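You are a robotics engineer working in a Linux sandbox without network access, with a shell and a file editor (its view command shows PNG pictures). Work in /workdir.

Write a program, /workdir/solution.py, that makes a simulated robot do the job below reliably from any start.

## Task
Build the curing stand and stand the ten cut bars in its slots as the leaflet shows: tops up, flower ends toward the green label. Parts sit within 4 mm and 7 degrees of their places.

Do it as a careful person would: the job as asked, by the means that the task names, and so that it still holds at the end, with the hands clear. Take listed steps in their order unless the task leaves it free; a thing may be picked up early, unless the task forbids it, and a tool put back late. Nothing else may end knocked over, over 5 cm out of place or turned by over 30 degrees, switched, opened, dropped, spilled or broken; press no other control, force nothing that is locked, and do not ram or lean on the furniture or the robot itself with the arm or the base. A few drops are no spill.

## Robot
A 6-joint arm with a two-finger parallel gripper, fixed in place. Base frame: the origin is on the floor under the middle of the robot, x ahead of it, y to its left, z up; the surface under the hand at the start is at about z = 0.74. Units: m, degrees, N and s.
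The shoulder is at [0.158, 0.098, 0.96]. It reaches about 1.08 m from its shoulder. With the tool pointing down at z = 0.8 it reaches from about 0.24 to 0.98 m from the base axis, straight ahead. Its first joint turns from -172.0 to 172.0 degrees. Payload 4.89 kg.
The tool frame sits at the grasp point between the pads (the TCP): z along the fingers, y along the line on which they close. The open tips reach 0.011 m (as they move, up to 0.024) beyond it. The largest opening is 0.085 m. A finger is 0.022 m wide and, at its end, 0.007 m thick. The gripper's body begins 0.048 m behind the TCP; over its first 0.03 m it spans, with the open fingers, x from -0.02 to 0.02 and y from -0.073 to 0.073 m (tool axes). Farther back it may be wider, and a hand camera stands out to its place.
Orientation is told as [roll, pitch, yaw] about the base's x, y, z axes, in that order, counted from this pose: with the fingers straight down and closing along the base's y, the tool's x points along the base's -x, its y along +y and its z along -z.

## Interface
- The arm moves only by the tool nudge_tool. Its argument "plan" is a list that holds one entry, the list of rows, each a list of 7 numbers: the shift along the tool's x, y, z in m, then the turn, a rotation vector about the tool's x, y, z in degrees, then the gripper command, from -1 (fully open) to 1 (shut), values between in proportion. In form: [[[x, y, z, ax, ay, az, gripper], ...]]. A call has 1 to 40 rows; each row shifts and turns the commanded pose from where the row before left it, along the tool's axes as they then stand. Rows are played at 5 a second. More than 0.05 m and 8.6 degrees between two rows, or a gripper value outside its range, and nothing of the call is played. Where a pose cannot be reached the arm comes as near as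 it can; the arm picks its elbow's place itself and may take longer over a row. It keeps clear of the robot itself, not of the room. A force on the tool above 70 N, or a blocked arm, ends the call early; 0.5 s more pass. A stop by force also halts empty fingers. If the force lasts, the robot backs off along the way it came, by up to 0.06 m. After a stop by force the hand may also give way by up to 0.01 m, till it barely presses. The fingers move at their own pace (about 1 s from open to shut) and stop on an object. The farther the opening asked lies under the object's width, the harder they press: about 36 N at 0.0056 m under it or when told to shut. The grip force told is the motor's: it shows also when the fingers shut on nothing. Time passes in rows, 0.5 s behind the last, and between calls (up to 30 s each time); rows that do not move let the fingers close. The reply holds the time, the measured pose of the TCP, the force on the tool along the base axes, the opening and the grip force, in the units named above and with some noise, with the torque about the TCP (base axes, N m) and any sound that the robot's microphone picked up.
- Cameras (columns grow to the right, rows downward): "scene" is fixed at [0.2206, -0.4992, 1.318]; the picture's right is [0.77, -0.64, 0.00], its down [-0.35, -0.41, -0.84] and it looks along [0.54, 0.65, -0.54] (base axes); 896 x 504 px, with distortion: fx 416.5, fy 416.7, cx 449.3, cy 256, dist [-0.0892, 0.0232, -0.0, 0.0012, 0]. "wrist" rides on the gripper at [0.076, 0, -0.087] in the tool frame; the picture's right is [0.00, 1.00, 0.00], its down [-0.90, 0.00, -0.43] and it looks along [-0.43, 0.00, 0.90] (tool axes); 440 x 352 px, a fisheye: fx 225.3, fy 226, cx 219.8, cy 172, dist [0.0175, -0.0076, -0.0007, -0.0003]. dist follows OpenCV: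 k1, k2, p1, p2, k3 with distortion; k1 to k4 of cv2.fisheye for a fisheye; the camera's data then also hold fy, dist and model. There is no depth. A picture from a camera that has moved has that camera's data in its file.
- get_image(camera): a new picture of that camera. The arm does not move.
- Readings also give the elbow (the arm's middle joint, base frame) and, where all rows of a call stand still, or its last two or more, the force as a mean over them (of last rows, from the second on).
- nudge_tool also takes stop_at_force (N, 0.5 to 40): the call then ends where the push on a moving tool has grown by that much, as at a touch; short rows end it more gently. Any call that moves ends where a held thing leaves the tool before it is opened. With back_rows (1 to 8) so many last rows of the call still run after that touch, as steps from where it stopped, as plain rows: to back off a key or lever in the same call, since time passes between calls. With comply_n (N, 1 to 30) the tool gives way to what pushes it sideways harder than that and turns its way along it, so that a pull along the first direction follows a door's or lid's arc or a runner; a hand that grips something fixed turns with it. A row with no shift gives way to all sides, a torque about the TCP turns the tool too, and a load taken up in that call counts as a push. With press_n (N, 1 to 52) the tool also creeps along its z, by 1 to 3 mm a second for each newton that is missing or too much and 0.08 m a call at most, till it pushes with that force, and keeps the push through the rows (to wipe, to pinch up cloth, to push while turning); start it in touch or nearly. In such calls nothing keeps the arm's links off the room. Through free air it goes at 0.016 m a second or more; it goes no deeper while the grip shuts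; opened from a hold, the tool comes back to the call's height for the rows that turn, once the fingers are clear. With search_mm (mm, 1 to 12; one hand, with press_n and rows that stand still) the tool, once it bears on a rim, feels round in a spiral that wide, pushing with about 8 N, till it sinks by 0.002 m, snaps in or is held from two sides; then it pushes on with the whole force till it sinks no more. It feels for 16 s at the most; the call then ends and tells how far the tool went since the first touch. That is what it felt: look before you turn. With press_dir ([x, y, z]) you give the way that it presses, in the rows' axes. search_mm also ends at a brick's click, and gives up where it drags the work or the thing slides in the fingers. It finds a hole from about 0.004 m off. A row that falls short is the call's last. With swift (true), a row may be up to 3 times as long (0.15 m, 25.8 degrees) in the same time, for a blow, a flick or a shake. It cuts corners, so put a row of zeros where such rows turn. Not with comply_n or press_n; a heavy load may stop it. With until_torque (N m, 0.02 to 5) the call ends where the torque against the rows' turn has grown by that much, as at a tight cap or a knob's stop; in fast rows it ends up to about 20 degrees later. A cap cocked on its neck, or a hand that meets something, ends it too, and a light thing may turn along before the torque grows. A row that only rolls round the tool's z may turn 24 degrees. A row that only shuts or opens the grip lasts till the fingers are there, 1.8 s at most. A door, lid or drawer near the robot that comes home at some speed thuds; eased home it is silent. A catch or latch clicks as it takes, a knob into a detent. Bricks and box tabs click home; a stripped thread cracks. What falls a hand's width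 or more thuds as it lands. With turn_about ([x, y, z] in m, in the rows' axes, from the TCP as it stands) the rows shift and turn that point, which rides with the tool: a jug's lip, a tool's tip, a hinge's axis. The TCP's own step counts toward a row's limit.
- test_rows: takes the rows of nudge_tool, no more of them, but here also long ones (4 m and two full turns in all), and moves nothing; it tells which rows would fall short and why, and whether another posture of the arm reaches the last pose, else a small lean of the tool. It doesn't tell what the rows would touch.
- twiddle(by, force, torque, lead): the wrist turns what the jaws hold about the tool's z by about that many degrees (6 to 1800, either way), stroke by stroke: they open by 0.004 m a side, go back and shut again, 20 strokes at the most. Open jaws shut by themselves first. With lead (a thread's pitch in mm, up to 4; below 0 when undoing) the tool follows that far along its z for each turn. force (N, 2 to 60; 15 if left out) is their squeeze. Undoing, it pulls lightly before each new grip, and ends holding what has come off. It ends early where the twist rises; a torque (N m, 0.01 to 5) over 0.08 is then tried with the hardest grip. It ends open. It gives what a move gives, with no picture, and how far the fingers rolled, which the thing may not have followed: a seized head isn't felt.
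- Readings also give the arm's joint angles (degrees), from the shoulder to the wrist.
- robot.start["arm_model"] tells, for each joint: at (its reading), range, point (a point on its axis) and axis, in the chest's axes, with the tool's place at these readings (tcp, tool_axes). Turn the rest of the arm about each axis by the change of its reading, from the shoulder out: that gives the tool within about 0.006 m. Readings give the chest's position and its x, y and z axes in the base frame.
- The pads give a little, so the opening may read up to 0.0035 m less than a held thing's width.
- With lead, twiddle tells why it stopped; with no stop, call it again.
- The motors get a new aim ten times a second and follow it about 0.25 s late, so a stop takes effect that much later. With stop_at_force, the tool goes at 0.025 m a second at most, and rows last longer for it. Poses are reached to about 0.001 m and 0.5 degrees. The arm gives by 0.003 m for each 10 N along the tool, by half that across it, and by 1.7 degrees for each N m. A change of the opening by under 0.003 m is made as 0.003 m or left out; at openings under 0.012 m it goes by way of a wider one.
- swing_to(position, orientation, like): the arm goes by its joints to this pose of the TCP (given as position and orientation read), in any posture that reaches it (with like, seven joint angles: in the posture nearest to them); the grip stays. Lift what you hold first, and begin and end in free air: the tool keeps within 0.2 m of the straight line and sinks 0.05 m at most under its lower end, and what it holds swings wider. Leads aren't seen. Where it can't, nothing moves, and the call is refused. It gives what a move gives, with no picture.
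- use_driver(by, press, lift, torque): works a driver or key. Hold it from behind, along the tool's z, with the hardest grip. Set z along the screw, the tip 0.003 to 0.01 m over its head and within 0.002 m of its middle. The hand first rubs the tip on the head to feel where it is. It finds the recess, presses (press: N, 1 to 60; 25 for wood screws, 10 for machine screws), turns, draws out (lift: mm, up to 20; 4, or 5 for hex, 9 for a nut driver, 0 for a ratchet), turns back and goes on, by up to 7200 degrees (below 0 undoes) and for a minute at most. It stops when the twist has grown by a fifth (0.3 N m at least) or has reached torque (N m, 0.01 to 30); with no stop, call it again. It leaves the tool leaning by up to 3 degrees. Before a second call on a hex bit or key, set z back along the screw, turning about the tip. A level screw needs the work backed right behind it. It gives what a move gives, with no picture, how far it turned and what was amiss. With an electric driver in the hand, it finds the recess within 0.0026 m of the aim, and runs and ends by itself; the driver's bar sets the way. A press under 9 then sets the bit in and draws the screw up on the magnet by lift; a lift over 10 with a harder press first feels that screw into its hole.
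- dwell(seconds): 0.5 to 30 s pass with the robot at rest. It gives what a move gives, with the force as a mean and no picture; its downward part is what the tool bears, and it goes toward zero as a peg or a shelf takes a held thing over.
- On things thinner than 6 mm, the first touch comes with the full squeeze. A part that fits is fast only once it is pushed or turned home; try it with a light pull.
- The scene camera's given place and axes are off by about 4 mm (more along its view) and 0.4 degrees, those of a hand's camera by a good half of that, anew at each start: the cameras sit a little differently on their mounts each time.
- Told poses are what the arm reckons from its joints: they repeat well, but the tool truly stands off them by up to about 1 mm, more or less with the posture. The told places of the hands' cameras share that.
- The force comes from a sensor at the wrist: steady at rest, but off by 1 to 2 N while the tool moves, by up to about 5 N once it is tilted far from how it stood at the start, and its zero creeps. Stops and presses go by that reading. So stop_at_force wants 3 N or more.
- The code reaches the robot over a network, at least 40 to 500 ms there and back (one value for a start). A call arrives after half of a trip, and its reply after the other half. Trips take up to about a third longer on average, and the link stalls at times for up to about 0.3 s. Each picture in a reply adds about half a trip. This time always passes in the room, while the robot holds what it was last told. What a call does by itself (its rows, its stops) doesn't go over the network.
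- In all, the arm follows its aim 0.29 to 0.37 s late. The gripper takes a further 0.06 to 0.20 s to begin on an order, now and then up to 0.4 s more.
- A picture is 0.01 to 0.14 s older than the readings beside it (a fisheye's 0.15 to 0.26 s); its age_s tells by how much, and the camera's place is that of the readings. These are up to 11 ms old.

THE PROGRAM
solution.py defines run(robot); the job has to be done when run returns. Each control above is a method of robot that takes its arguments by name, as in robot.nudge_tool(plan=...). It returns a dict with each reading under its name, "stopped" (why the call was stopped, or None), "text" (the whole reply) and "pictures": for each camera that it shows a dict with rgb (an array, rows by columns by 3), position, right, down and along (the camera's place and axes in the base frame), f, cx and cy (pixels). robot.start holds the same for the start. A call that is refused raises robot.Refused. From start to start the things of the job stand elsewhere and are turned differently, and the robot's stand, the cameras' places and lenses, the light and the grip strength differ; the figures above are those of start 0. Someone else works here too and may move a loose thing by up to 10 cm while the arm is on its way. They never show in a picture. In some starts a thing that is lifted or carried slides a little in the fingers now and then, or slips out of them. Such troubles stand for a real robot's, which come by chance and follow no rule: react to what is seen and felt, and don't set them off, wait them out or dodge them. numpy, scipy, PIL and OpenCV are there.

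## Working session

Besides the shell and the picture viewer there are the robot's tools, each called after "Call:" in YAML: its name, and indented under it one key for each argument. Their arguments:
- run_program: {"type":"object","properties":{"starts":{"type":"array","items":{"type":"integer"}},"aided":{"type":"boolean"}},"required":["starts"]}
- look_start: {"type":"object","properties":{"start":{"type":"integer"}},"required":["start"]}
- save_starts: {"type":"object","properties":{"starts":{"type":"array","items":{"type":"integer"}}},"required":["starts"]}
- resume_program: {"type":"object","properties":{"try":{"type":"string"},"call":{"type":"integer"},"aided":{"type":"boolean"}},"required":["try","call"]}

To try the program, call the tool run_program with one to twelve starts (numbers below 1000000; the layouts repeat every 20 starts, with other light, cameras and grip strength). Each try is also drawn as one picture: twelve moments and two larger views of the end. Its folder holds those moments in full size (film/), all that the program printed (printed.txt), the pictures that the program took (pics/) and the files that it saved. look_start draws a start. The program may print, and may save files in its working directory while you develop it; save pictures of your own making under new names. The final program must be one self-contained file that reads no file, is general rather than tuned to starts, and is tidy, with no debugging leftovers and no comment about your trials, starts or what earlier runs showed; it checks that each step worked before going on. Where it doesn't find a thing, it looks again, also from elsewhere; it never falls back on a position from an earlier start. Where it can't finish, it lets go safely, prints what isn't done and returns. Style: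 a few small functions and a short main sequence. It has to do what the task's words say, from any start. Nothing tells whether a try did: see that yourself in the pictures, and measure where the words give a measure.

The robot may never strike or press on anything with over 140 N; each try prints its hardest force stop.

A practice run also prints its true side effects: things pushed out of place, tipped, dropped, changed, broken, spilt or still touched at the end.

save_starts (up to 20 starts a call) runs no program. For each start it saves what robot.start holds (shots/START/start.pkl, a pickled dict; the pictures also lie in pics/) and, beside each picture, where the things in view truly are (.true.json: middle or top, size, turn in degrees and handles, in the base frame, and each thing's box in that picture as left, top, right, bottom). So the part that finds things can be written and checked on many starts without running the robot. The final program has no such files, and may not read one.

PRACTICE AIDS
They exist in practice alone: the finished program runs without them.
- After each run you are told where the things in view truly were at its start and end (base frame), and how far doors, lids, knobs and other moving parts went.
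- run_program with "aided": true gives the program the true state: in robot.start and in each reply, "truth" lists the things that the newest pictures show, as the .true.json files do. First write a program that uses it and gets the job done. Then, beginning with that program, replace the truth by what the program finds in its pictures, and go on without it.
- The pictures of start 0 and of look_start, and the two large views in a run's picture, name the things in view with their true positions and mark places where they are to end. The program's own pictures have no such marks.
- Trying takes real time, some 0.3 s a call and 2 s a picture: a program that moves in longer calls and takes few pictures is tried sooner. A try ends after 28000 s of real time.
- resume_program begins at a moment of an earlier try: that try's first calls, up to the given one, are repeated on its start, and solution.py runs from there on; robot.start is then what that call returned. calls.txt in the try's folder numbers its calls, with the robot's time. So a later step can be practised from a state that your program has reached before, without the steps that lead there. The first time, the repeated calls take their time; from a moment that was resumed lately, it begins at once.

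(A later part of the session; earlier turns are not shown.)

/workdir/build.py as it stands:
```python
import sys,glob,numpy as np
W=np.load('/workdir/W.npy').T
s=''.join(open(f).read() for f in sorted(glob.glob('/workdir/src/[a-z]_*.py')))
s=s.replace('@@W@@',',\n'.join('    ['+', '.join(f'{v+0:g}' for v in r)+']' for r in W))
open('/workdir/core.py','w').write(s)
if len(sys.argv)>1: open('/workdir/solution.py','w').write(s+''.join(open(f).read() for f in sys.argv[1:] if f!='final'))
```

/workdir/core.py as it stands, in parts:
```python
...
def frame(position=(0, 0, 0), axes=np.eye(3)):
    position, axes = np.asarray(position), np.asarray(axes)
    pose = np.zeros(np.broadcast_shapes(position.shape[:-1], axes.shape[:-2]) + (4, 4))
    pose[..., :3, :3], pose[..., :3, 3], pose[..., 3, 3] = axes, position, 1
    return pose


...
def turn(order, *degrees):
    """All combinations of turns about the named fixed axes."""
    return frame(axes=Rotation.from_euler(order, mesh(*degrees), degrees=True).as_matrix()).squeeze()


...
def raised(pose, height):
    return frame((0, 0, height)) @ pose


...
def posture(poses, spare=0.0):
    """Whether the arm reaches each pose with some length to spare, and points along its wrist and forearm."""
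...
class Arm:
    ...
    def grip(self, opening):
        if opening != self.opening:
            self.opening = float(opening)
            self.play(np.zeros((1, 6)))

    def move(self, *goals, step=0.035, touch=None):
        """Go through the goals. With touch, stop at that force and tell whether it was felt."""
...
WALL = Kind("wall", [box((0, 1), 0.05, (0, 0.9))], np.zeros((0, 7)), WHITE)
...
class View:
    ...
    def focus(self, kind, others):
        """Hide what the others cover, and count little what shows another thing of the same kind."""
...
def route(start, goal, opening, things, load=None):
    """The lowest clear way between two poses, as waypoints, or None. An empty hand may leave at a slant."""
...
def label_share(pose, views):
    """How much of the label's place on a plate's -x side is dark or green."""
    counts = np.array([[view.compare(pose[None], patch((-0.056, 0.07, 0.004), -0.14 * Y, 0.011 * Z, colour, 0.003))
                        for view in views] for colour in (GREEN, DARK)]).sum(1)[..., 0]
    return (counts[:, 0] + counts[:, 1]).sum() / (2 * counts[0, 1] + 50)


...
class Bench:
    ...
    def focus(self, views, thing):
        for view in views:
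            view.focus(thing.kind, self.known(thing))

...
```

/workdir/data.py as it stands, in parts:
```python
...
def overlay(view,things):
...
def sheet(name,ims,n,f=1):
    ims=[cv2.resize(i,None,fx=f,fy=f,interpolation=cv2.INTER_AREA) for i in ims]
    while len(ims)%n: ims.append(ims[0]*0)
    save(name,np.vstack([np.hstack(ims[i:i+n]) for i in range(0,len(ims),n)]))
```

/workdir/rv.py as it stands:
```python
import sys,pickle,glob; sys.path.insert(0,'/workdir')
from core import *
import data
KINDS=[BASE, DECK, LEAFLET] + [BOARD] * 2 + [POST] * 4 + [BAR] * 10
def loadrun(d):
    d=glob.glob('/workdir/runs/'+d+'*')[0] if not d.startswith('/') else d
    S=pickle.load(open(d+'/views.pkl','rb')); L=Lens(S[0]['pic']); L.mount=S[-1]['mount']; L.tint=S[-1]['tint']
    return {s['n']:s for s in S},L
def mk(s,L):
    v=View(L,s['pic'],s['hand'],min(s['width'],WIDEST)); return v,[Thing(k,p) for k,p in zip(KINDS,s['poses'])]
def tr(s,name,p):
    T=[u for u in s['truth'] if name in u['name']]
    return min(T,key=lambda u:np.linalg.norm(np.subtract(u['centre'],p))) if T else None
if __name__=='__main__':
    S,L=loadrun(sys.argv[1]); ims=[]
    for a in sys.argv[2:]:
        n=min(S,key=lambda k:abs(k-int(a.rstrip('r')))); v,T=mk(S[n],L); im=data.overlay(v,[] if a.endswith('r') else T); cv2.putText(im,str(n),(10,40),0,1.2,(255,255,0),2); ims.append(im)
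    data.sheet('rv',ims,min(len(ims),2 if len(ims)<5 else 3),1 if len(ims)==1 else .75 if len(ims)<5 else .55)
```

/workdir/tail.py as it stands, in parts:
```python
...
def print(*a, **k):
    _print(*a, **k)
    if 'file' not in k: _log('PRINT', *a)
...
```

Call:
run_program:
  starts: [7,2,4]
  aided: true

```text
start 7: the program ran to its end; ended at 1315 s after 526 calls; force stops 0; side effects: none; picture: runs/017_start7/film.png
truly, at the start (base frame, m): curing stand base middle [0.678, -0.045, 0.756], turned -91.0 degrees; upper deck middle [0.524, -0.039, 0.753], turned -90.0 degrees; cut soap bar middle [0.601, 0.378, 0.788], turned -101.0 degrees; cut soap bar middle [0.591, 0.329, 0.788], turned -101.0 degrees; cut soap bar middle [0.582, 0.28, 0.788], turned -101.0 degrees; cut soap bar middle [0.572, 0.231, 0.788], turned -101.0 degrees; cut soap bar middle [0.563, 0.182, 0.788], turned -101.0 degrees; stand post middle [0.696, 0.299, 0.815], turned -101.0 degrees; stand post middle [0.68, 0.22, 0.815], turned -101.0 degrees; cut soap bar middle [0.627, -0.246, 0.788], turned -96.0 degrees; cut soap bar middle [0.623, -0.296, 0.788], turned -96.0 degrees; cut soap bar middle [0.618, -0.346, 0.788], turned -96.0 degrees; cut soap bar middle [0.613, -0.396, 0.788], turned -96.0 degrees; cut soap bar middle [0.608, -0.445, 0.788], turned -96.0 degrees; stand post middle [0.729, -0.316, 0.815], turned -96.0 degrees; stand post middle [0.722, -0.396, 0.815], turned -96.0 degrees
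truly, at the end (base frame, m): curing stand base middle [0.679, -0.045, 0.756], turned -91.0 degrees; upper deck middle [0.678, -0.045, 0.871], turned -91.0 degrees; cut soap bar middle [0.68, 0.0, 0.908], turned -91.0 degrees; cut soap bar middle [0.678, -0.045, 0.908], turned -90.0 degrees; cut soap bar middle [0.678, -0.09, 0.908], turned -91.0 degrees; cut soap bar middle [0.677, -0.135, 0.908], turned -91.0 degrees; cut soap bar middle [0.681, 0.045, 0.908], turned -91.0 degrees; stand post middle [0.638, 0.084, 0.808], turned -163.0 degrees; stand post middle [0.723, 0.082, 0.808], turned 50.0 degrees; cut soap bar middle [0.68, 0.046, 0.796], turned -91.0 degrees; cut soap bar middle [0.68, -0.045, 0.796], turned -91.0 degrees; cut soap bar middle [0.679, -0.001, 0.796], turned -91.0 degrees; cut soap bar middle [0.679, -0.09, 0.796], turned -91.0 degrees; cut soap bar middle [0.677, -0.134, 0.796], turned -91.0 degrees; stand post middle [0.719, -0.173, 0.808], turned -102.0 degrees; stand post middle [0.635, -0.172, 0.808], turned -47.0 degrees
Looking again: the plates do not match their models
Looking again: the plates do not match their models
Looking again: test drop
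Looking again: test drop
Looking again: test drop
Looking again: test drop
Looking again: test drop
Looking again: test drop
Looking again: test drop
Looking again: stopped in row 3: the held thing left the tool; the commanded pose is now the measured one
Looking again: test drop
The stand is built and holds all ten bars.

start 2: the program ran to its end; ended at 2390 s after 864 calls; force stops 0; side effects: none; picture: runs/017_start2/film.png
truly, at the start (base frame, m): curing stand base middle [0.669, 0.067, 0.756], turned -91.0 degrees; upper deck middle [0.519, 0.058, 0.753], turned -85.0 degrees; cut soap bar middle [0.616, 0.474, 0.788], turned -89.0 degrees; cut soap bar middle [0.616, 0.424, 0.788], turned -89.0 degrees; cut soap bar middle [0.617, 0.374, 0.788], turned -89.0 degrees; cut soap bar middle [0.617, 0.324, 0.788], turned -89.0 degrees; cut soap bar middle [0.618, 0.274, 0.788], turned -89.0 degrees; stand post middle [0.725, 0.415, 0.815], turned -89.0 degrees; stand post middle [0.725, 0.335, 0.815], turned -89.0 degrees; cut soap bar middle [0.589, -0.139, 0.788], turned -90.0 degrees; cut soap bar middle [0.589, -0.189, 0.788], turned -90.0 degrees; cut soap bar middle [0.59, -0.239, 0.788], turned -90.0 degrees; cut soap bar middle [0.59, -0.289, 0.788], turned -90.0 degrees; cut soap bar middle [0.59, -0.339, 0.788], turned -90.0 degrees; stand post middle [0.698, -0.199, 0.815], turned -90.0 degrees; stand post middle [0.698, -0.279, 0.815], turned -90.0 degrees
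truly, at the end (base frame, m): curing stand base middle [0.671, 0.062, 0.756], turned -91.0 degrees; upper deck middle [0.511, 0.049, 0.753], turned -90.0 degrees; cut soap bar middle [0.616, 0.473, 0.788], turned -90.0 degrees; cut soap bar middle [0.616, 0.423, 0.788], turned -90.0 degrees; cut soap bar middle [0.617, 0.373, 0.788], turned -90.0 degrees; cut soap bar middle [0.672, 0.106, 0.796], turned -91.0 degrees; stand post middle [0.607, 0.106, 0.748], turned 179.0 degrees; stand post middle [0.715, 0.189, 0.808], turned -3.0 degrees; cut soap bar middle [0.671, 0.016, 0.796], turned -91.0 degrees; cut soap bar middle [0.79, -0.19, 0.778], turned -120.0 degrees; cut soap bar middle [0.669, -0.029, 0.796], turned -91.0 degrees; cut soap bar middle [0.672, 0.061, 0.796], turned -91.0 degrees; cut soap bar middle [0.672, 0.152, 0.796], turned -91.0 degrees; stand post middle [0.711, -0.067, 0.808], turned -91.0 degrees; stand post middle [0.627, -0.066, 0.808], turned 84.0 degrees; curing stand leaflet middle [0.951, 0.067, 0.873], turned -100.0 degrees
Looking again: test drop
Looking again: test drop
Looking again: the bar is not where it was
Looking again: the bar is not where it was
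Looking again: the bar does not go down
Looking again: test drop
Looking again: test drop
Looking again: test drop
Looking again: the post does not go down
Looking again: the fingers did not close on the post
Looking again: test drop
Looking again: the fingers did not close on the post
Looking again: test drop
Looking again: test drop
Looking again: no post can be taken
Looking again: no post can be taken
Looking again: no post can be taken
Looking again: no post can be taken
Looking again: no post can be taken
Looking again: no post can be taken
Not done: posts (1 missing), upper deck (1 missing), upper bars (5 missing)

start 4: the program ran to its end; ended at 542 s after 219 calls; force stops 0; side effects: none; picture: runs/017_start4/film.png
truly, at the start (base frame, m): curing stand base middle [0.79, 0.112, 0.756], turned -94.0 degrees; upper deck middle [0.628, 0.109, 0.753], turned -90.0 degrees; cut soap bar middle [0.674, 0.524, 0.788], turned -77.0 degrees; cut soap bar middle [0.685, 0.475, 0.788], turned -77.0 degrees; cut soap bar middle [0.696, 0.426, 0.788], turned -77.0 degrees; cut soap bar middle [0.708, 0.378, 0.788], turned -77.0 degrees; cut soap bar middle [0.719, 0.329, 0.788], turned -77.0 degrees; stand post middle [0.793, 0.489, 0.815], turned -77.0 degrees; stand post middle [0.811, 0.411, 0.815], turned -77.0 degrees; cut soap bar middle [0.709, -0.097, 0.788], turned -92.0 degrees; cut soap bar middle [0.707, -0.147, 0.788], turned -92.0 degrees; cut soap bar middle [0.705, -0.197, 0.788], turned -92.0 degrees; cut soap bar middle [0.703, -0.246, 0.788], turned -92.0 degrees; cut soap bar middle [0.701, -0.296, 0.788], turned -92.0 degrees; stand post middle [0.814, -0.161, 0.815], turned -92.0 degrees; stand post middle [0.811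, -0.241, 0.815], turned -92.0 degrees
truly, at the end (base frame, m): curing stand base middle [0.789, 0.111, 0.756], turned -94.0 degrees; upper deck middle [0.628, 0.109, 0.753], turned -90.0 degrees; cut soap bar middle [0.674, 0.524, 0.788], turned -77.0 degrees; cut soap bar middle [0.685, 0.475, 0.788], turned -77.0 degrees; cut soap bar middle [0.697, 0.426, 0.788], turned -77.0 degrees; cut soap bar middle [0.708, 0.378, 0.788], turned -77.0 degrees; cut soap bar middle [0.719, 0.329, 0.788], turned -77.0 degrees; stand post middle [0.757, 0.242, 0.808], turned -53.0 degrees; stand post middle [0.938, 0.205, 0.748], turned 11.0 degrees; cut soap bar middle [0.794, 0.201, 0.796], turned -94.0 degrees; cut soap bar middle [0.793, 0.156, 0.796], turned -94.0 degrees; cut soap bar middle [0.788, 0.111, 0.796], turned -94.0 degrees; cut soap bar middle [0.785, 0.066, 0.796], turned -94.0 degrees; cut soap bar middle [0.782, 0.021, 0.796], turned -94.0 degrees; stand post middle [0.822, -0.019, 0.808], turned -106.0 degrees; stand post middle [0.738, -0.013, 0.808], turned -60.0 degrees
Looking again: test drop
Looking again: test drop
Looking again: no post can be taken
Looking again: no post can be taken
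Looking again: no post can be taken
Looking again: no post can be taken
Looking again: no post can be taken
Looking again: no post can be taken
Not done: posts (1 missing), upper deck (1 missing), upper bars (5 missing)
```

```bash
cd /workdir && ./py sm.py 017 | cut -c1-200 | sed 's/<FOUND/<F/g; s/!\([0-9]*\) test drop//' | grep -v "no post can"; grep align runs/017_start7/log.txt | head -3;  for r in runs/01[3-7]*; do grep -m1 align $r/log.txt | cut -c1-22; done | tr '\n' ' '
```

```text
== 017_start2
36 bar 40 +49>-40 <DROP at [ 0.558 -0.142  0.861]>
   <F bar(568 -74 769) e(-0.3 -0.8 -0.3) tilt 88>
54 bar* 67 -47>+20 w67.7 (1.8 -4.1 -1.3)t91 dz0.2
65 bar 40 +45>-45 b.84(-0.6 -1.7) (-0.9 -0.5 -4.2)t0 dz-3.8
77 bar 40 +49>-40 b.85(-0.4 -1.4) (0.2 -0.1 2.2)t1 dz2.7
89 bar 40 +47>-40 <DROP at [0.687 0.043 0.909]>
   <F bar(671 52 783) e(1.0 -1.7 -0.6) tilt 90>
107 bar* 78 -3>+0 w78.5 (1.8 0.5 -1.3)t91 dz-0.0
118 bar* 74 +40>+50 w76.1 (0.6 0.6 0.2)t91 > (0.5 0.3 1.0) r-2.6 dz1.4
129 bar* 40 +20>+70
  !134 the bar is not where it was <F bar(794 59 754) e(-0.1 -2.5 1.7) tilt 90>
143 bar* 78 +7>+0 w78.0 (-2.2 -0.3 0.9)t97 dz3.9
154 bar* 74 +40>+50 w76.3 (-0.3 0.6 -0.1)t90 > (-0.3 0.7 2.2) r0.7 dz1.9
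165 bar* 40 +20>+70
  !170 the bar is not where it was <F bar(791 57 753) e(0.1 -1.9 0.6) tilt 90>
179 bar 78 +34>+50 w78.5 b.85(-0.1 -1.1) (-0.7 0.7 2.2)t6 dz15.0 dz15.3 dz15.0 dz13.3 dz15.2 dz16.9 dz16.6 dz16.7 dz16.3 (0.2 -1.6 -0.4)t86 > (0.2 -1.2 0.3) r2.2 dz1.0
  !210 the bar does not go down <F bar(791 57 753) e(-0.4 -1.7 1.0) tilt 90>
218 bar* 74 +8>+0 w76.8 (-0.4 -0.3 0.8)t98 dz4.9
229 bar* 67 +0>+0 w68.9 (1.0 3.2 0.5)t90 dz0.1
241 bar 78 +40>+50 w78.0 b.85(-0.6 0.1) (-0.8 0.2 -3.6)t0 dz-3.4
253 bar 40 +37>-50 <DROP at [ 0.576 -0.266  0.88 ]>
   <F bar(575 -232 789) e(-0.7 -0.6 0.6) tilt 90>
271 bar 40 +58>-30 <REACH out of reach, approached as far as the arm can row 11 > b.88(-1.2 -0.1) (0.4 -0.0 1.6)t2 dz2.4
283 bar 40 +49>-40 b.74(-1.6 -1.3) (-0.5 0.1 2.4)t1 dz2.6
304 post 32 +0>+0 <DROP at [ 0.7   -0.178  0.929]>
   <F post(538 -182 754) e(-0.5 0.2 -3.2) tilt 90>
322 post 32 +20>-75 b.00(-1.3 2.4) (-2.2 2.8 1.2)t1 > (-2.1 2.6 -1.3) r5.7 dz12.4 dz12.3 dz12.1 dz12.1 dz12.1 dz11.9 dz11.6 dz-1.6 <HEARD thud>
348 post 32 -0>+0 <DROP at [ 0.639 -0.105  0.921]>
   <F post(569 -181 754) e(-0.1 -1.1 -3.2) tilt 90> <F post(789 -122 746) e(-0.0 0.3 -1.8) tilt 90>
366 post 32 -13>+75 b.35(-1.1 -1.8) (2.8 -0.9 -0.6)t177 > (2.8 -0.9 -0.3) r-0.0 dz13.6 dz13.1 dz13.4 dz13.2 dz13.2 dz13.0 dz13.3 dz13.2 dz13.2 (-1.0 -1.5 -3.0)t89 dz0.9
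  !398 the post does not go down <F post(565 -179 754) e(-1.0 -1.9 -3.2) tilt 90>
407 post* 32 -4>+0 (1.2 -0.2 -3.7)t92 > (1.6 -0.5 -3.7) r-0.0 dz-2.0
419 post 32 -10>-75
  !426 the fingers did not close on the post <F post(796 -119 749) e(-0.3 -1.8 0.6) tilt 90>
435 post 32 +15>-75 b.97(-1.1 0.5) (-0.4 0.0 -0.4)t1 > (-0.4 0.0 -1.4) r-0.0 dz-1.5
447 post 32 +15>-75 b.65(-1.4 -0.1) (-1.0 0.3 -1.5)t180 > (-1.0 0.3 -1.5) r0.0 dz-1.9
459 post 32 +0>+0 <DROP at [0.713 0.192 0.904]>
   <F post(854 210 749) e(-1.1 -1.3 0.9) tilt 90>
477 post 32 +16>+75
  !484 the fingers did not close on the post <F post(847 208 749) e(-0.1 -1.1 1.0) tilt 90>
493 post 32 +17>-75 b.35(-0.5 -0.7) (-0.8 -0.7 -1.3)t179 > (-0.8 -0.7 0.4) r0.0 dz0.8
505 post 32 +1>+0 <DROP at [0.629 0.192 0.926]>
   <F post(606 105 749) e(-0.7 -0.8 0.6) tilt 90>
523 bar* 32 -17>-15
523 bar* 32 +14>+15 14s (0.2 0.5 1.1)t1 dz1.4
535 bar* 32 +14>+15
535 bar* 32 +14>+15 10s (-0.2 -0.8 1.2)t1 dz1.7
546 bar* 40 -3>+0
546 bar* 40 -3>+0 9s (-1.4 -0.8 2.0)t3 dz3.9
558 bar* 32 -1>+0
558 bar* 32 -1>+0 8s (-1.3 0.3 1.0)t1 dz0.8
570 deck* 78 +0>+0
570 deck* 78 +0>+0 7s d.85(-0.1 -1.1) w63.1 <DROP at [0.508 0.05  0.811]>
   <F deck(518 56 753) e(-0.2 -1.8 0.0) tilt 0>
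588 deck* 78 +0>+0 d.91(-0.1 -1.4) w63.1 (0.4 -0.4 0.0)t0 dz0.3
600 deck* 78 +0>+0
600 deck* 78 +0>+0 7s d.88(0.5 -1.5) w63.1 (0.2 0.3 -0.3)t0 dz-0.1
612 bar* 40 +34>+55
612 bar* 40 +34>+55 6s (0.5 -0.7 0.9)t1 dz1.3
624 bar 40 +0>+0
624 bar 40 +0>+0 6s b.89(-0.3 -1.0) (-2.6 0.3 0.0)t0 dz12.6 dz13.1 dz0.1
640 bar* 32 +0>+0
640 bar* 32 +0>+0 7s (0.2 -0.3 0.1)t0 dz0.4
652 bar 40 +0>+0
652 bar 40 +0>+0 6s b.86(-0.2 -1.5) (0.4 0.3 0.2)t0 dz-0.1
664 bar 40 +0>+0
664 bar 40 +0>+0 7s b.88(-0.2 -1.7) (-1.1 -0.3 -0.5)t0 dz-0.1
676 bar* 40 +0>+0
676 bar* 40 +0>+0 8s (-1.0 -0.3 0.2)t0 dz-0.0
688 bar 40 +0>+0
688 bar 40 +0>+0 6s b.93(-0.4 -1.5) (-1.4 -0.1 0.1)t0 dz0.1
700 bar 40 +34>-55
700 bar 40 +34>-55 6s b.78(-1.5 -1.0) (-0.0 -0.5 1.5)t1 dz1.7
712 bar* 32 +0>+0
712 bar* 32 +0>+0 9s (-1.4 0.1 0.1)t0 dz-0.1
724 bar 40 +0>+0
724 bar 40 +0>+0 7s b.94(-0.4 -1.3) (-0.6 -0.6 0.1)t0 dz11.2 dz12.6 dz10.6 dz-0.1
742 bar* 40 +0>+0
742 bar* 40 +0>+0 9s (-1.7 0.2 0.1)t0 dz0.4
754 bar 40 +0>+0
754 bar 40 +0>+0 8s b.94(-0.4 -1.3) (-0.6 -0.3 0.3)t0 dz0.2
766 bar 40 +0>+0
766 bar 40 +0>+0 9s b.95(-0.1 -1.6) (-0.6 -0.5 -0.3)t1 dz10.1 dz12.5 dz0.0
791 bar* 32 +5>+5 6s
791 bar* 32 +5>+5 12s (0.5 -0.2 -0.0)t1 dz-0.0
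803 bar 40 +0>+0
803 bar 40 +0>+0 8s b.95(-0.4 -1.7) (-0.1 -0.4 0.2)t0 dz0.2
  !864 Not done: posts (1 missing), upper deck (1 missing), upper bars (5 mis <cpu 522>
== 017_start4
36 bar 40 +60>-30 b.99(1.5 0.2) (0.2 0.5 -0.0)t1 dz0.2
48 bar 40 +65>-25 b.94(1.6 0.4) (1.0 -0.1 -0.4)t1 dz-0.1
60 bar 40 +59>-30 b.87(1.5 0.4) (0.5 -0.4 0.1)t1 dz0.2
72 bar 40 +54>-35 b.00(0.9 0.2) (1.3 -0.2 0.4)t1 dz0.2
84 bar 40 +55>-35 <DROP at [0.793 0.022 0.866]>
   <F bar(785 22 797) e(1.3 -1.4 0.7) tilt 0>
102 post 32 +0>+0
102 post 32 +0>+0 b.90(1.5 -0.3) (0.9 -1.0 1.7)t0 > (0.9 -1.0 -1.8) r-0.0 dz-2.0
114 post 32 +0>+0
114 post 32 +0>+0 <DROP at [ 0.763 -0.082  0.923]>
   <F post(738 -96 758) e(1.8 0.1 1.3) tilt 90>
132 post 32 +45>+45 b.00(0.3 0.1) (-1.2 0.4 -0.7)t0 > (-1.2 0.4 0.6) r-3.2 dz2.4
144 post 32 +1>+0
144 post 32 +1>+0 b.88(2.1 -0.1) (0.6 0.8 2.3)t1 > (0.6 0.8 0.2) r-2.9 dz14.9 dz0.8
158 post 32 +1>+0
158 post 32 +1>+0 b.91(1.3 0.4) (0.6 0.5 1.0)t1 > (0.6 0.5 -1.0) r0.0 dz-0.5 <F post(938 204 752) e(0.5 -1.3 3.8) tilt 90>
  !219 Not done: posts (1 missing), upper deck (1 missing), upper bars (5 mis <cpu 120>
== 017_start7
  !20 the plates do not match their models
  !40 the plates do not match their models <F post(681 220 817) e(1.1 0.1 1.8) tilt 0> <F post(696 299 817) e(0.3 -0.3 2.4) tilt 0> <F bar(563 182 788) e(-0.2 0.4 0.2) tilt 90> <F bar(
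  68 survey [0.614 0.272] 8s missing ['post', 'post', 'bar', 'bar', 'bar', 'bar', 'bar'] <F post(722 -396 817) e(-0.1 0.2 2.4) tilt 0> <F post(730 -316 817) e(1.1 -0.3 1.9) tilt 0> <F bar(
76 bar 40 +44>-45 b.95(1.3 -0.6) (0.4 -0.4 0.7)t1 dz0.3
88 bar 40 +45>-45 <DROP at [ 0.671 -0.105  0.905]>
   <F bar(683 -134 785) e(0.4 -0.9 0.7) tilt 90>
106 bar 78 +59>-30 w77.9 b.44(1.1 -0.4) (-0.3 0.4 0.5)t1 dz1.1
117 bar 40 +49>-40 b.89(0.7 0.4) (1.2 -0.4 0.8)t1 dz1.3
129 bar 40 +50>-40 <DROP at [ 0.628 -0.263  0.872]>
   <F bar(693 -240 787) e(1.0 -0.1 0.3) tilt 0>
147 bar 40 +6>+5 b.98(0.2 0.5) (1.7 0.6 0.6)t1 dz0.6
159 bar 40 +51>-40 <DROP at [ 0.647 -0.245  0.882]>
   <F bar(690 -190 770) e(0.8 0.3 1.1) tilt 64>
177 bar* 32 -7>+0
177 bar 78 -3>+60 w77.9 b.64(-0.1 -0.5) (-0.4 -0.3 1.1)t2 dz1.3
196 post 32 +0>+0 b.87(0.6 0.2) (0.5 -0.7 2.5)t0 > (0.5 -0.7 -1.6) r0.0 dz-1.8
208 post 32 +0>+0 <DROP at [ 0.636 -0.172  0.918]>
   <F post(650 -205 750) e(0.1 -0.8 1.8) tilt 90>
226 post* 32 -16>+0 (0.8 -0.1 2.5)t90 > (1.6 -0.6 2.5) r-2.7 dz0.5
238 post 32 +15>-75 b.65(-0.8 0.0) (0.1 0.4 -0.8)t180 > (0.1 0.4 0.3) r-0.0 dz0.1
250 post 32 +0>+0 <DROP at [0.688 0.197 0.93 ]>
  
  268 survey [0.688 0.196] 3s missing ['post'] <F post(900 272 749) e(0.5 -0.1 1.4) tilt 90>
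288 post 32 +17>-75 b.97(0.9 0.7) (0.1 1.4 -0.2)t179 > (0.1 1.4 -0.2) r-0.0 dz-0.7
300 post 32 +0>+0 b.95(0.7 0.2) (0.6 -0.4 1.9)t0 > (0.5 -0.4 -1.8) r-0.0 dz-1.2
321 deck 78 +0>+0 d.93() w63.4 <SLIDE 3 1> deck(679 -45 912) > deck(679 -45 909) r-0.3 dz0.2
345 bar 40 +49>-40 <HEARD thud> <DROP at [ 0.685 -0.134  0.997]>
   <F bar(669 -241 763) e(0.4 1.4 2.0) tilt 90>
363 bar* 78 +27>-20 w78.9 (-1.7 0.7 2.6)t97 dz4.9
374 bar* 74 +40>-50 w76.6 (0.5 0.1 -0.7)t89 > (-0.5 0.4 -0.4) r-1.1 dz1.0
385 bar 40 -15>+75 d.35(1.4 -0.1) (0.2 -0.1 2.8)t0 dz3.2
397 bar 40 +45>-45 <HEARD thud> <DROP at [0.606 0.104 1.049]>
   <F bar(625 192 770) e(0.2 1.1 0.0) tilt 90>
415 bar* 74 -8>-70 w76.6 (-0.7 0.3 0.8)t89 dz0.6
426 bar* 40 +5>-5
  !430 stopped in row 3: the held thing left the tool; the commanded pose is  <F bar(613 182 788) e(1.3 -0.8 0.5) tilt 90>
439 bar* 40 +10>-10 (-0.8 -0.0 0.2)t90 dz0.6
451 bar 40 +45>-45 d.70(1.5 -0.3) (0.1 0.2 1.0)t0 dz1.0
463 bar 40 +40>-50 <DROP at [0.562 0.285 0.886]>
   <F bar(554 249 789) e(-0.3 0.5 0.5) tilt 90>
481 bar 40 +45>-45 d.42(1.2 0.1) (0.7 -0.2 -0.1)t0 dz0.2
493 bar 40 +46>-45 d.58(1.4 -0.4) (0.6 -0.3 -0.6)t1 dz-0.1
505 bar 40 +50>-40 d.50(1.9 1.0) (0.2 -0.2 0.5)t0 dz0.4
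  !526 The stand is built and holds all ten bars. <cpu 121>
[20 44]   align 0.62 10 base(525 -39 756) e(-153.1 6.2 0.0) tilt 0/0.0 dyaw 1.4
[40 94]   align 0.64 10 base(525 -39 756) e(-153.3 6.2 0.0) tilt 0/0.0 dyaw 1.5
[60 143]   align 0.95 10 base(679 -45 756) e(1.1 -0.3 0.0) tilt 0/0.0 dyaw 0.1
[20 42]   align 0.97 1 [20 37]   align 0.96 1 [20 44]   align 0.96 1 [20 47]   align 0.86 1 [20 40]   align 0.97 1 [20 37]   align 0.96 1 [20 45]   align 0.95 1 [20 47]   align 0.87 1 [20 40]   align 0.96 1 [20 37]   align 0.95 1 [20 43]   align 0.97 1 [20 41]   align 0.97 1 [20 44]   align 0.96 1 [20 46]   align 0.86 1 [20 40]   align 0.96 1 [20 44]   align 0.62 1 
```

```bash
cd /workdir && grep '^\[' runs/017_start4/log.txt | awk -F'[][ ]' '$2>=149 && $2<=170' | grep -v choose | cut -c1-170; cat > /tmp/t.py <<'E'
import sys; sys.path.insert(0,'/workdir')
from rv import *
S,L=loadrun('017_start4')
for n in sorted(S):
    if 150<=n<=175: print(n,[(u['centre'],u.get('tilt')) for u in S[n]['truth'] if 'post' in u['name'] and u['centre'][1]>.1])
ims=[data.overlay(*mk(S[n],L)) for n in sorted(S) if 150<=n<=153]
S,L=loadrun('017_start7'); ns=sorted(S)[:10]; T=mk(S[sorted(S)[38]],L)[1]; V=[mk(S[n],L)[0] for n in ns]; T0=mk(S[ns[-1]],L)[1]
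for v in V: v.focus(WALL,T0[:5])
for t in T0[:2]: print(np.round(t.pose[:3,3],4),[round(label_share(t.pose@f,V),2) for f in turn('z',[0,180])])
ims+=[data.overlay(V[k],T0[:2]) for k in (3,7)]
data.sheet('a',ims,2,.7)
E
./py /tmp/t.py
```

```text
[149 343] picked w 15.8 f 24
[152 348]   track 1.1s [-0.  0.  0.] [ 0.  0. -0.] was (0.6 0.8 2.3) tilt 1 now (0.6 0.8 2.3) tilt 1
[152 348]   align 0.88 1 base(791 112 756) e(2.1 -0.1 0.0) tilt 0/0.0 dyaw -0.1
[152 348]   aim (0.6 0.8 2.3) tilt 1 > (0.6 0.8 0.2) r-2.9
[154 353]   touch True dz 14.9 [0.8, 0.4, 0.3] [-0.02, 0.07, 0.02]
[156 358]   touch True dz 0.8 [0.5, 1.1, 0.5] [-0.09, 0.03, 0.01]
[156 358] placed post(842 236 808) e(-0.7 -1.5 0.0) tilt 3 F [0.5, 1.1, 0.5]
[161 366]   judge post(794 489 817) e(0.9 0.0 2.1) tilt 0 1 [0.88 0.99 1.  ]
[163 371] picked w 15.8 f 24
[166 377]   track 1.1s [-0. -0.  0.] [-0. -0. -0.] was (0.6 0.5 1.0) tilt 1 now (0.6 0.5 1.0) tilt 1
[166 377]   align 0.91 1 base(790 111 756) e(1.3 0.4 0.0) tilt 0/0.0 dyaw 0.1
[166 377]   aim (0.6 0.5 1.0) tilt 1 > (0.6 0.5 -1.0) r0.0
[168 384]   touch True dz -0.5 [-0.1, 0.5, 0.9] [-0.03, -0.04, 0.01]
[168 384] placed post(757 242 808) e(0.2 -0.0 0.0) tilt 1 F [-0.1, 0.5, 0.9]
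150 [([0.793, 0.489, 0.815], 0), ([0.811, 0.411, 0.815], 0)]
152 [([0.793, 0.489, 0.815], 0), ([0.839, 0.236, 0.846], 1)]
161 [([0.793, 0.489, 0.815], 0), ([0.938, 0.205, 0.748], 90)]
164 [([0.794, 0.488, 0.815], 1), ([0.938, 0.205, 0.748], 90)]
166 [([0.757, 0.241, 0.847], 1), ([0.938, 0.205, 0.748], 90)]
173 [([0.757, 0.242, 0.808], 0), ([0.938, 0.205, 0.748], 90)]
175 [([0.757, 0.242, 0.808], 0), ([0.938, 0.205, 0.748], 90)]
[ 0.6786 -0.045   0.74  ] [np.float64(0.25), np.float64(0.0)]
[ 0.5242 -0.0389  0.74  ] [np.float64(0.04), np.float64(0.41)]
```

View /workdir/v/a.png

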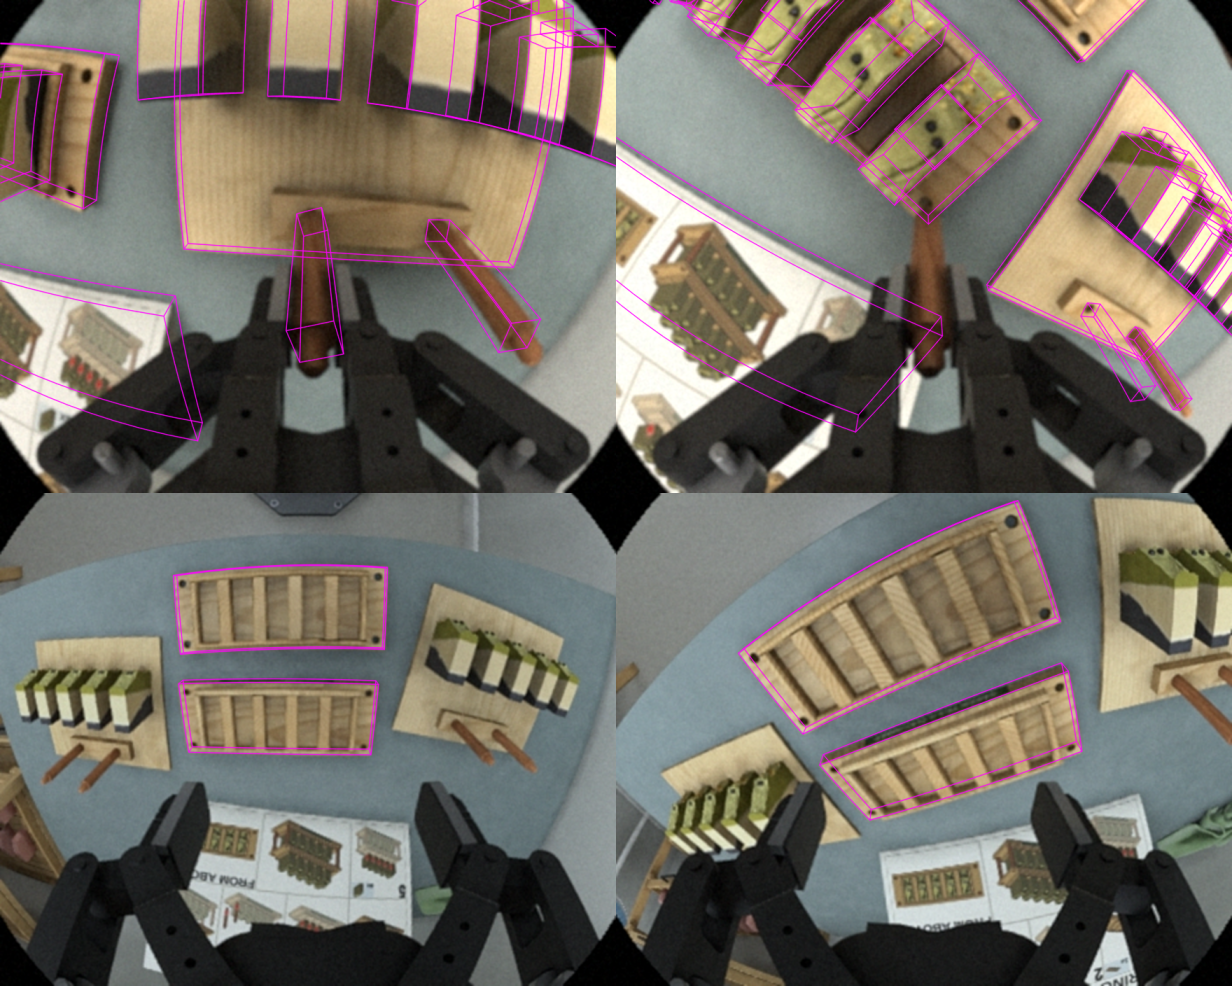

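```bash
cd /workdir && sed -n '154,162p' runs/017_start4/calls.txt | tr '\n' ';'; grep -B3 -A1 HEARD runs/017_start2/log.txt | cut -c1-150; sed -n '346,352p' runs/017_start2/calls.txt | tr '\n' ';'; cat > /tmp/t.py <<'E'
import sys; sys.path.insert(0,'/workdir')
from rv import *
S,L=loadrun('017_start4'); T=[t for t in mk(S[161],L)[1]]
h=S[152]['hand']; print(np.round(h[:3,3],3),np.round(S[150]['hand'][:3,3],3),np.round(S[161]['hand'][:3,3],3))
p=min(T[5:9],key=lambda t:np.linalg.norm(t.pose[:2,3]-(.842,.236)))
for r in (-2.9,2.9):
  a=raised(h,-.036)@turn('y',r); a[:2,3]=p.pose[:2,3]
  print(posture(frame(np.outer([0.055, 0.04, 0.02, 0], Z))@a,.004)[0])
  for up in (.055,.04,.02,0):
    w=route(raised(a,up),S[161]['hand'],.024,T); print(up,w and [np.int32(x[:3,3]*1e3).tolist() for x in w])
E
./py /tmp/t.py
```

```text
154 353.3 s nudge_tool;155 354.8 s nudge_tool;156 357.8 s nudge_tool;157 359.1 s nudge_tool;158 361.2 s nudge_tool;159 364.4 s nudge_tool;160 365.7 s nudge_tool;161 366.0 s get_image;162 369.5 s nudge_tool;[344 856]   touch True dz 11.6 [1.0, 1.3, 2.1] [-0.08, 0.13, 0.1]
[346 861]   touch True dz -1.6 [0.5, 1.7, 2.4] [-0.13, 0.15, 0.1]
[346 861] placed post(708 -62 808) e(-6.7 12.7 -1.0) tilt 9 F [0.5, 1.7, 2.4]
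[347 863] HEARD thud
[348 865] choose 0s ('post(698 -280 815) e(-0.3 -0.6 -0.0) tilt 0', 0.032, '-0/2', '+0/56', [0.624, -0.061, 0.808], 'base')
346 861.3 s nudge_tool;347 862.7 s nudge_tool;348 865.0 s nudge_tool;349 868.9 s nudge_tool;350 870.5 s nudge_tool;351 870.9 s get_image;352 874.6 s nudge_tool;[0.84  0.237 0.885] [0.812 0.411 0.855] [0.794 0.488 0.913]
[ True  True  True  True]
0.055 [[842, 236, 904], [794, 487, 912], [794, 487, 912]]
0.04 [[842, 236, 904], [794, 487, 912], [794, 487, 912]]
0.02 [[842, 236, 904], [794, 487, 912], [794, 487, 912]]
0 [[842, 236, 909], [794, 487, 912], [794, 487, 912]]
[ True  True  True  True]
0.055 [[842, 236, 904], [794, 487, 912], [794, 487, 912]]
0.04 [[842, 236, 904], [794, 487, 912], [794, 487, 912]]
0.02 [[842, 236, 904], [794, 487, 912], [794, 487, 912]]
0 [[842, 236, 909], [794, 487, 912], [794, 487, 912]]
```

```bash
cd /workdir && cat > /tmp/diag.py <<'E'

def run(robot):
    arm = Arm(robot); arm.opening = 0
    def see(tag):
        r = robot.get_image(camera='wrist')
        print(tag, r['t'], np.round(arm.pose[:3, 3], 4), arm.width, [(u['centre'], u.get('tilt')) for u in r['truth'] if 'post' in u['name'] and .1 < u['centre'][1] < .3])
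    see('held'); arm.grip(.024); see('open')
    arm.move(raised(arm.aim, .055), step=.015); see('up')
E
python3 build.py /tmp/diag.py
```

```text
(no output)
```

Call:
resume_program:
  try: "017_start4"
  call: 156
  aided: true

```text
start 4: the program crashed; ended at 358 s after 1 calls; force stops 0; side effects: stand post is still touched; picture: runs/018_start4/film.png
truly, at the start (base frame, m): curing stand base middle [0.79, 0.112, 0.756], turned -94.0 degrees; upper deck middle [0.628, 0.109, 0.753], turned -90.0 degrees; cut soap bar middle [0.674, 0.524, 0.788], turned -77.0 degrees; cut soap bar middle [0.685, 0.475, 0.788], turned -77.0 degrees; cut soap bar middle [0.696, 0.426, 0.788], turned -77.0 degrees; cut soap bar middle [0.708, 0.378, 0.788], turned -77.0 degrees; cut soap bar middle [0.719, 0.329, 0.788], turned -77.0 degrees; stand post middle [0.793, 0.489, 0.815], turned -77.0 degrees; stand post middle [0.811, 0.411, 0.815], turned -77.0 degrees; cut soap bar middle [0.709, -0.097, 0.788], turned -92.0 degrees; cut soap bar middle [0.707, -0.147, 0.788], turned -92.0 degrees; cut soap bar middle [0.705, -0.197, 0.788], turned -92.0 degrees; cut soap bar middle [0.703, -0.246, 0.788], turned -92.0 degrees; cut soap bar middle [0.701, -0.296, 0.788], turned -92.0 degrees; stand post middle [0.814, -0.161, 0.815], turned -92.0 degrees; stand post middle [0.811, -0.241, 0.815], turned -92.0 degrees
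truly, at the end (base frame, m): curing stand base middle [0.789, 0.112, 0.756], turned -94.0 degrees; upper deck middle [0.628, 0.109, 0.753], turned -90.0 degrees; cut soap bar middle [0.674, 0.524, 0.788], turned -77.0 degrees; cut soap bar middle [0.685, 0.475, 0.788], turned -77.0 degrees; cut soap bar middle [0.696, 0.426, 0.788], turned -77.0 degrees; cut soap bar middle [0.708, 0.378, 0.788], turned -77.0 degrees; cut soap bar middle [0.719, 0.329, 0.788], turned -77.0 degrees; stand post middle [0.793, 0.489, 0.815], turned -77.0 degrees; stand post middle [0.843, 0.238, 0.808], turned -54.0 degrees; cut soap bar middle [0.795, 0.201, 0.796], turned -94.0 degrees; cut soap bar middle [0.793, 0.156, 0.796], turned -95.0 degrees; cut soap bar middle [0.789, 0.111, 0.796], turned -94.0 degrees; cut soap bar middle [0.785, 0.067, 0.796], turned -95.0 degrees; cut soap bar middle [0.782, 0.022, 0.796], turned -94.0 degrees; stand post middle [0.821, -0.019, 0.808], turned -106.0 degrees; stand post middle [0.728, -0.015, 0.814], turned -61.0 degrees
Traceback (most recent call last):
  File "solution.py", line 1118, in run
    see('held'); arm.grip(.024); see('open')
    ~~~^^^^^^^^
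  File "solution.py", line 1117, in see
    print(tag, r['t'], np.round(arm.pose[:3, 3], 4), arm.width, [(u['centre'], u.get('tilt')) for u in r['truth'] if 'post' in u['name'] and .1 < u['centre'][1] < .3])
               ~^^^^^
KeyError: 't'
```

```bash
cd /workdir && sed -i "s/r\['t'\], //" /tmp/diag.py && python3 build.py /tmp/diag.py; cat > /tmp/t.py <<'E'
import sys; sys.path.insert(0,'/workdir')
from rv import *
S,L=loadrun('017_start4')
for n in sorted(S):
    if 138<=n<=180: print(n,[(u['centre'],u.get('tilt')) for u in S[n]['truth'] if 'post' in u['name'] and -.1<u['centre'][1]<.1])
E
./py /tmp/t.py; grep "placed post" runs/017_start4/log.txt | cut -c1-100
```

```text
138 [([0.824, -0.018, 0.808], 0), ([0.738, -0.096, 0.757], 90)]
140 [([0.824, -0.018, 0.808], 0), ([0.742, -0.014, 0.85], 0)]
147 [([0.821, -0.019, 0.808], 0), ([0.728, -0.015, 0.814], 10)]
150 [([0.821, -0.019, 0.808], 0), ([0.728, -0.015, 0.814], 10)]
152 [([0.821, -0.019, 0.808], 0), ([0.728, -0.015, 0.814], 10)]
161 [([0.822, -0.019, 0.808], 0), ([0.738, -0.013, 0.808], 0)]
164 [([0.822, -0.019, 0.808], 0), ([0.738, -0.013, 0.808], 0)]
166 [([0.822, -0.019, 0.808], 0), ([0.738, -0.013, 0.808], 0)]
173 [([0.822, -0.019, 0.808], 0), ([0.738, -0.013, 0.808], 0)]
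175 [([0.822, -0.019, 0.808], 0), ([0.738, -0.013, 0.808], 0)]
177 [([0.822, -0.019, 0.808], 0), ([0.738, -0.013, 0.808], 0)]
179 [([0.822, -0.019, 0.808], 0), ([0.738, -0.013, 0.808], 0)]
[112 263] placed post(825 -19 808) e(1.1 -0.7 0.0) tilt 0 F [0.5, 0.2, 0.2]
[142 329] placed post(742 -14 808) e(-1.4 0.5 -2.0) tilt 3 F [-0.3, 1.2, -0.3]
[156 358] placed post(842 236 808) e(-0.7 -1.5 0.0) tilt 3 F [0.5, 1.1, 0.5]
[168 384] placed post(757 242 808) e(0.2 -0.0 0.0) tilt 1 F [-0.1, 0.5, 0.9]
```

Call:
resume_program:
  try: "017_start4"
  call: 156
  aided: true

```text
start 4: the program ran to its end; ended at 363 s after 5 calls; force stops 0; side effects: none; picture: runs/019_start4/film.png
truly, at the start (base frame, m): curing stand base middle [0.79, 0.112, 0.756], turned -94.0 degrees; upper deck middle [0.628, 0.109, 0.753], turned -90.0 degrees; cut soap bar middle [0.674, 0.524, 0.788], turned -77.0 degrees; cut soap bar middle [0.685, 0.475, 0.788], turned -77.0 degrees; cut soap bar middle [0.696, 0.426, 0.788], turned -77.0 degrees; cut soap bar middle [0.708, 0.378, 0.788], turned -77.0 degrees; cut soap bar middle [0.719, 0.329, 0.788], turned -77.0 degrees; stand post middle [0.793, 0.489, 0.815], turned -77.0 degrees; stand post middle [0.811, 0.411, 0.815], turned -77.0 degrees; cut soap bar middle [0.709, -0.097, 0.788], turned -92.0 degrees; cut soap bar middle [0.707, -0.147, 0.788], turned -92.0 degrees; cut soap bar middle [0.705, -0.197, 0.788], turned -92.0 degrees; cut soap bar middle [0.703, -0.246, 0.788], turned -92.0 degrees; cut soap bar middle [0.701, -0.296, 0.788], turned -92.0 degrees; stand post middle [0.814, -0.161, 0.815], turned -92.0 degrees; stand post middle [0.811, -0.241, 0.815], turned -92.0 degrees
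truly, at the end (base frame, m): curing stand base middle [0.788, 0.111, 0.756], turned -94.0 degrees; upper deck middle [0.628, 0.109, 0.753], turned -90.0 degrees; cut soap bar middle [0.674, 0.524, 0.788], turned -77.0 degrees; cut soap bar middle [0.685, 0.475, 0.788], turned -77.0 degrees; cut soap bar middle [0.696, 0.426, 0.788], turned -77.0 degrees; cut soap bar middle [0.708, 0.378, 0.788], turned -77.0 degrees; cut soap bar middle [0.719, 0.329, 0.788], turned -77.0 degrees; stand post middle [0.793, 0.489, 0.815], turned -77.0 degrees; stand post middle [0.838, 0.236, 0.808], turned -83.0 degrees; cut soap bar middle [0.795, 0.2, 0.796], turned -94.0 degrees; cut soap bar middle [0.791, 0.156, 0.796], turned -94.0 degrees; cut soap bar middle [0.788, 0.111, 0.796], turned -94.0 degrees; cut soap bar middle [0.786, 0.066, 0.796], turned -93.0 degrees; cut soap bar middle [0.783, 0.021, 0.796], turned -93.0 degrees; stand post middle [0.741, -0.092, 0.757], turned 144.0 degrees; stand post middle [0.739, -0.014, 0.808], turned -83.0 degrees
held [0.8452 0.2397 0.8478] 0.0158 [([0.843, 0.238, 0.808], 3)]
open [0.8452 0.2397 0.8478] 0.0248 [([0.838, 0.235, 0.808], 1)]
up [0.8455 0.2398 0.9026] 0.0248 [([0.838, 0.236, 0.808], 0)]
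```

```bash
cd /workdir && ls runs/019_start4/film && cat > /tmp/t.py <<'E'
import sys,glob; sys.path.insert(0,'/workdir')
from lib import *; import data
F=sorted(glob.glob('/workdir/runs/019_start4/film/*.png'))
ims=[]
for f in F:
    im=cv2.imread(f)[...,::-1]; h,w=im.shape[:2]; im=cv2.resize(im[int(h*.38):int(h*.74),int(w*.52):int(w*.86)],(440,262),interpolation=cv2.INTER_CUBIC); cv2.putText(im,f.split('/')[-1][:-4],(5,20),0,.6,(255,255,0),1); ims.append(im)
data.sheet('a',ims,3,1)
E
./py /tmp/t.py
```

```text
00_355s.png
01_355s.png
02_355s.png
03_355s.png
04_355s.png
05_355s.png
06_363s.png
07_363s.png
08_363s.png
09_363s.png
10_363s.png
11_363s.png
```

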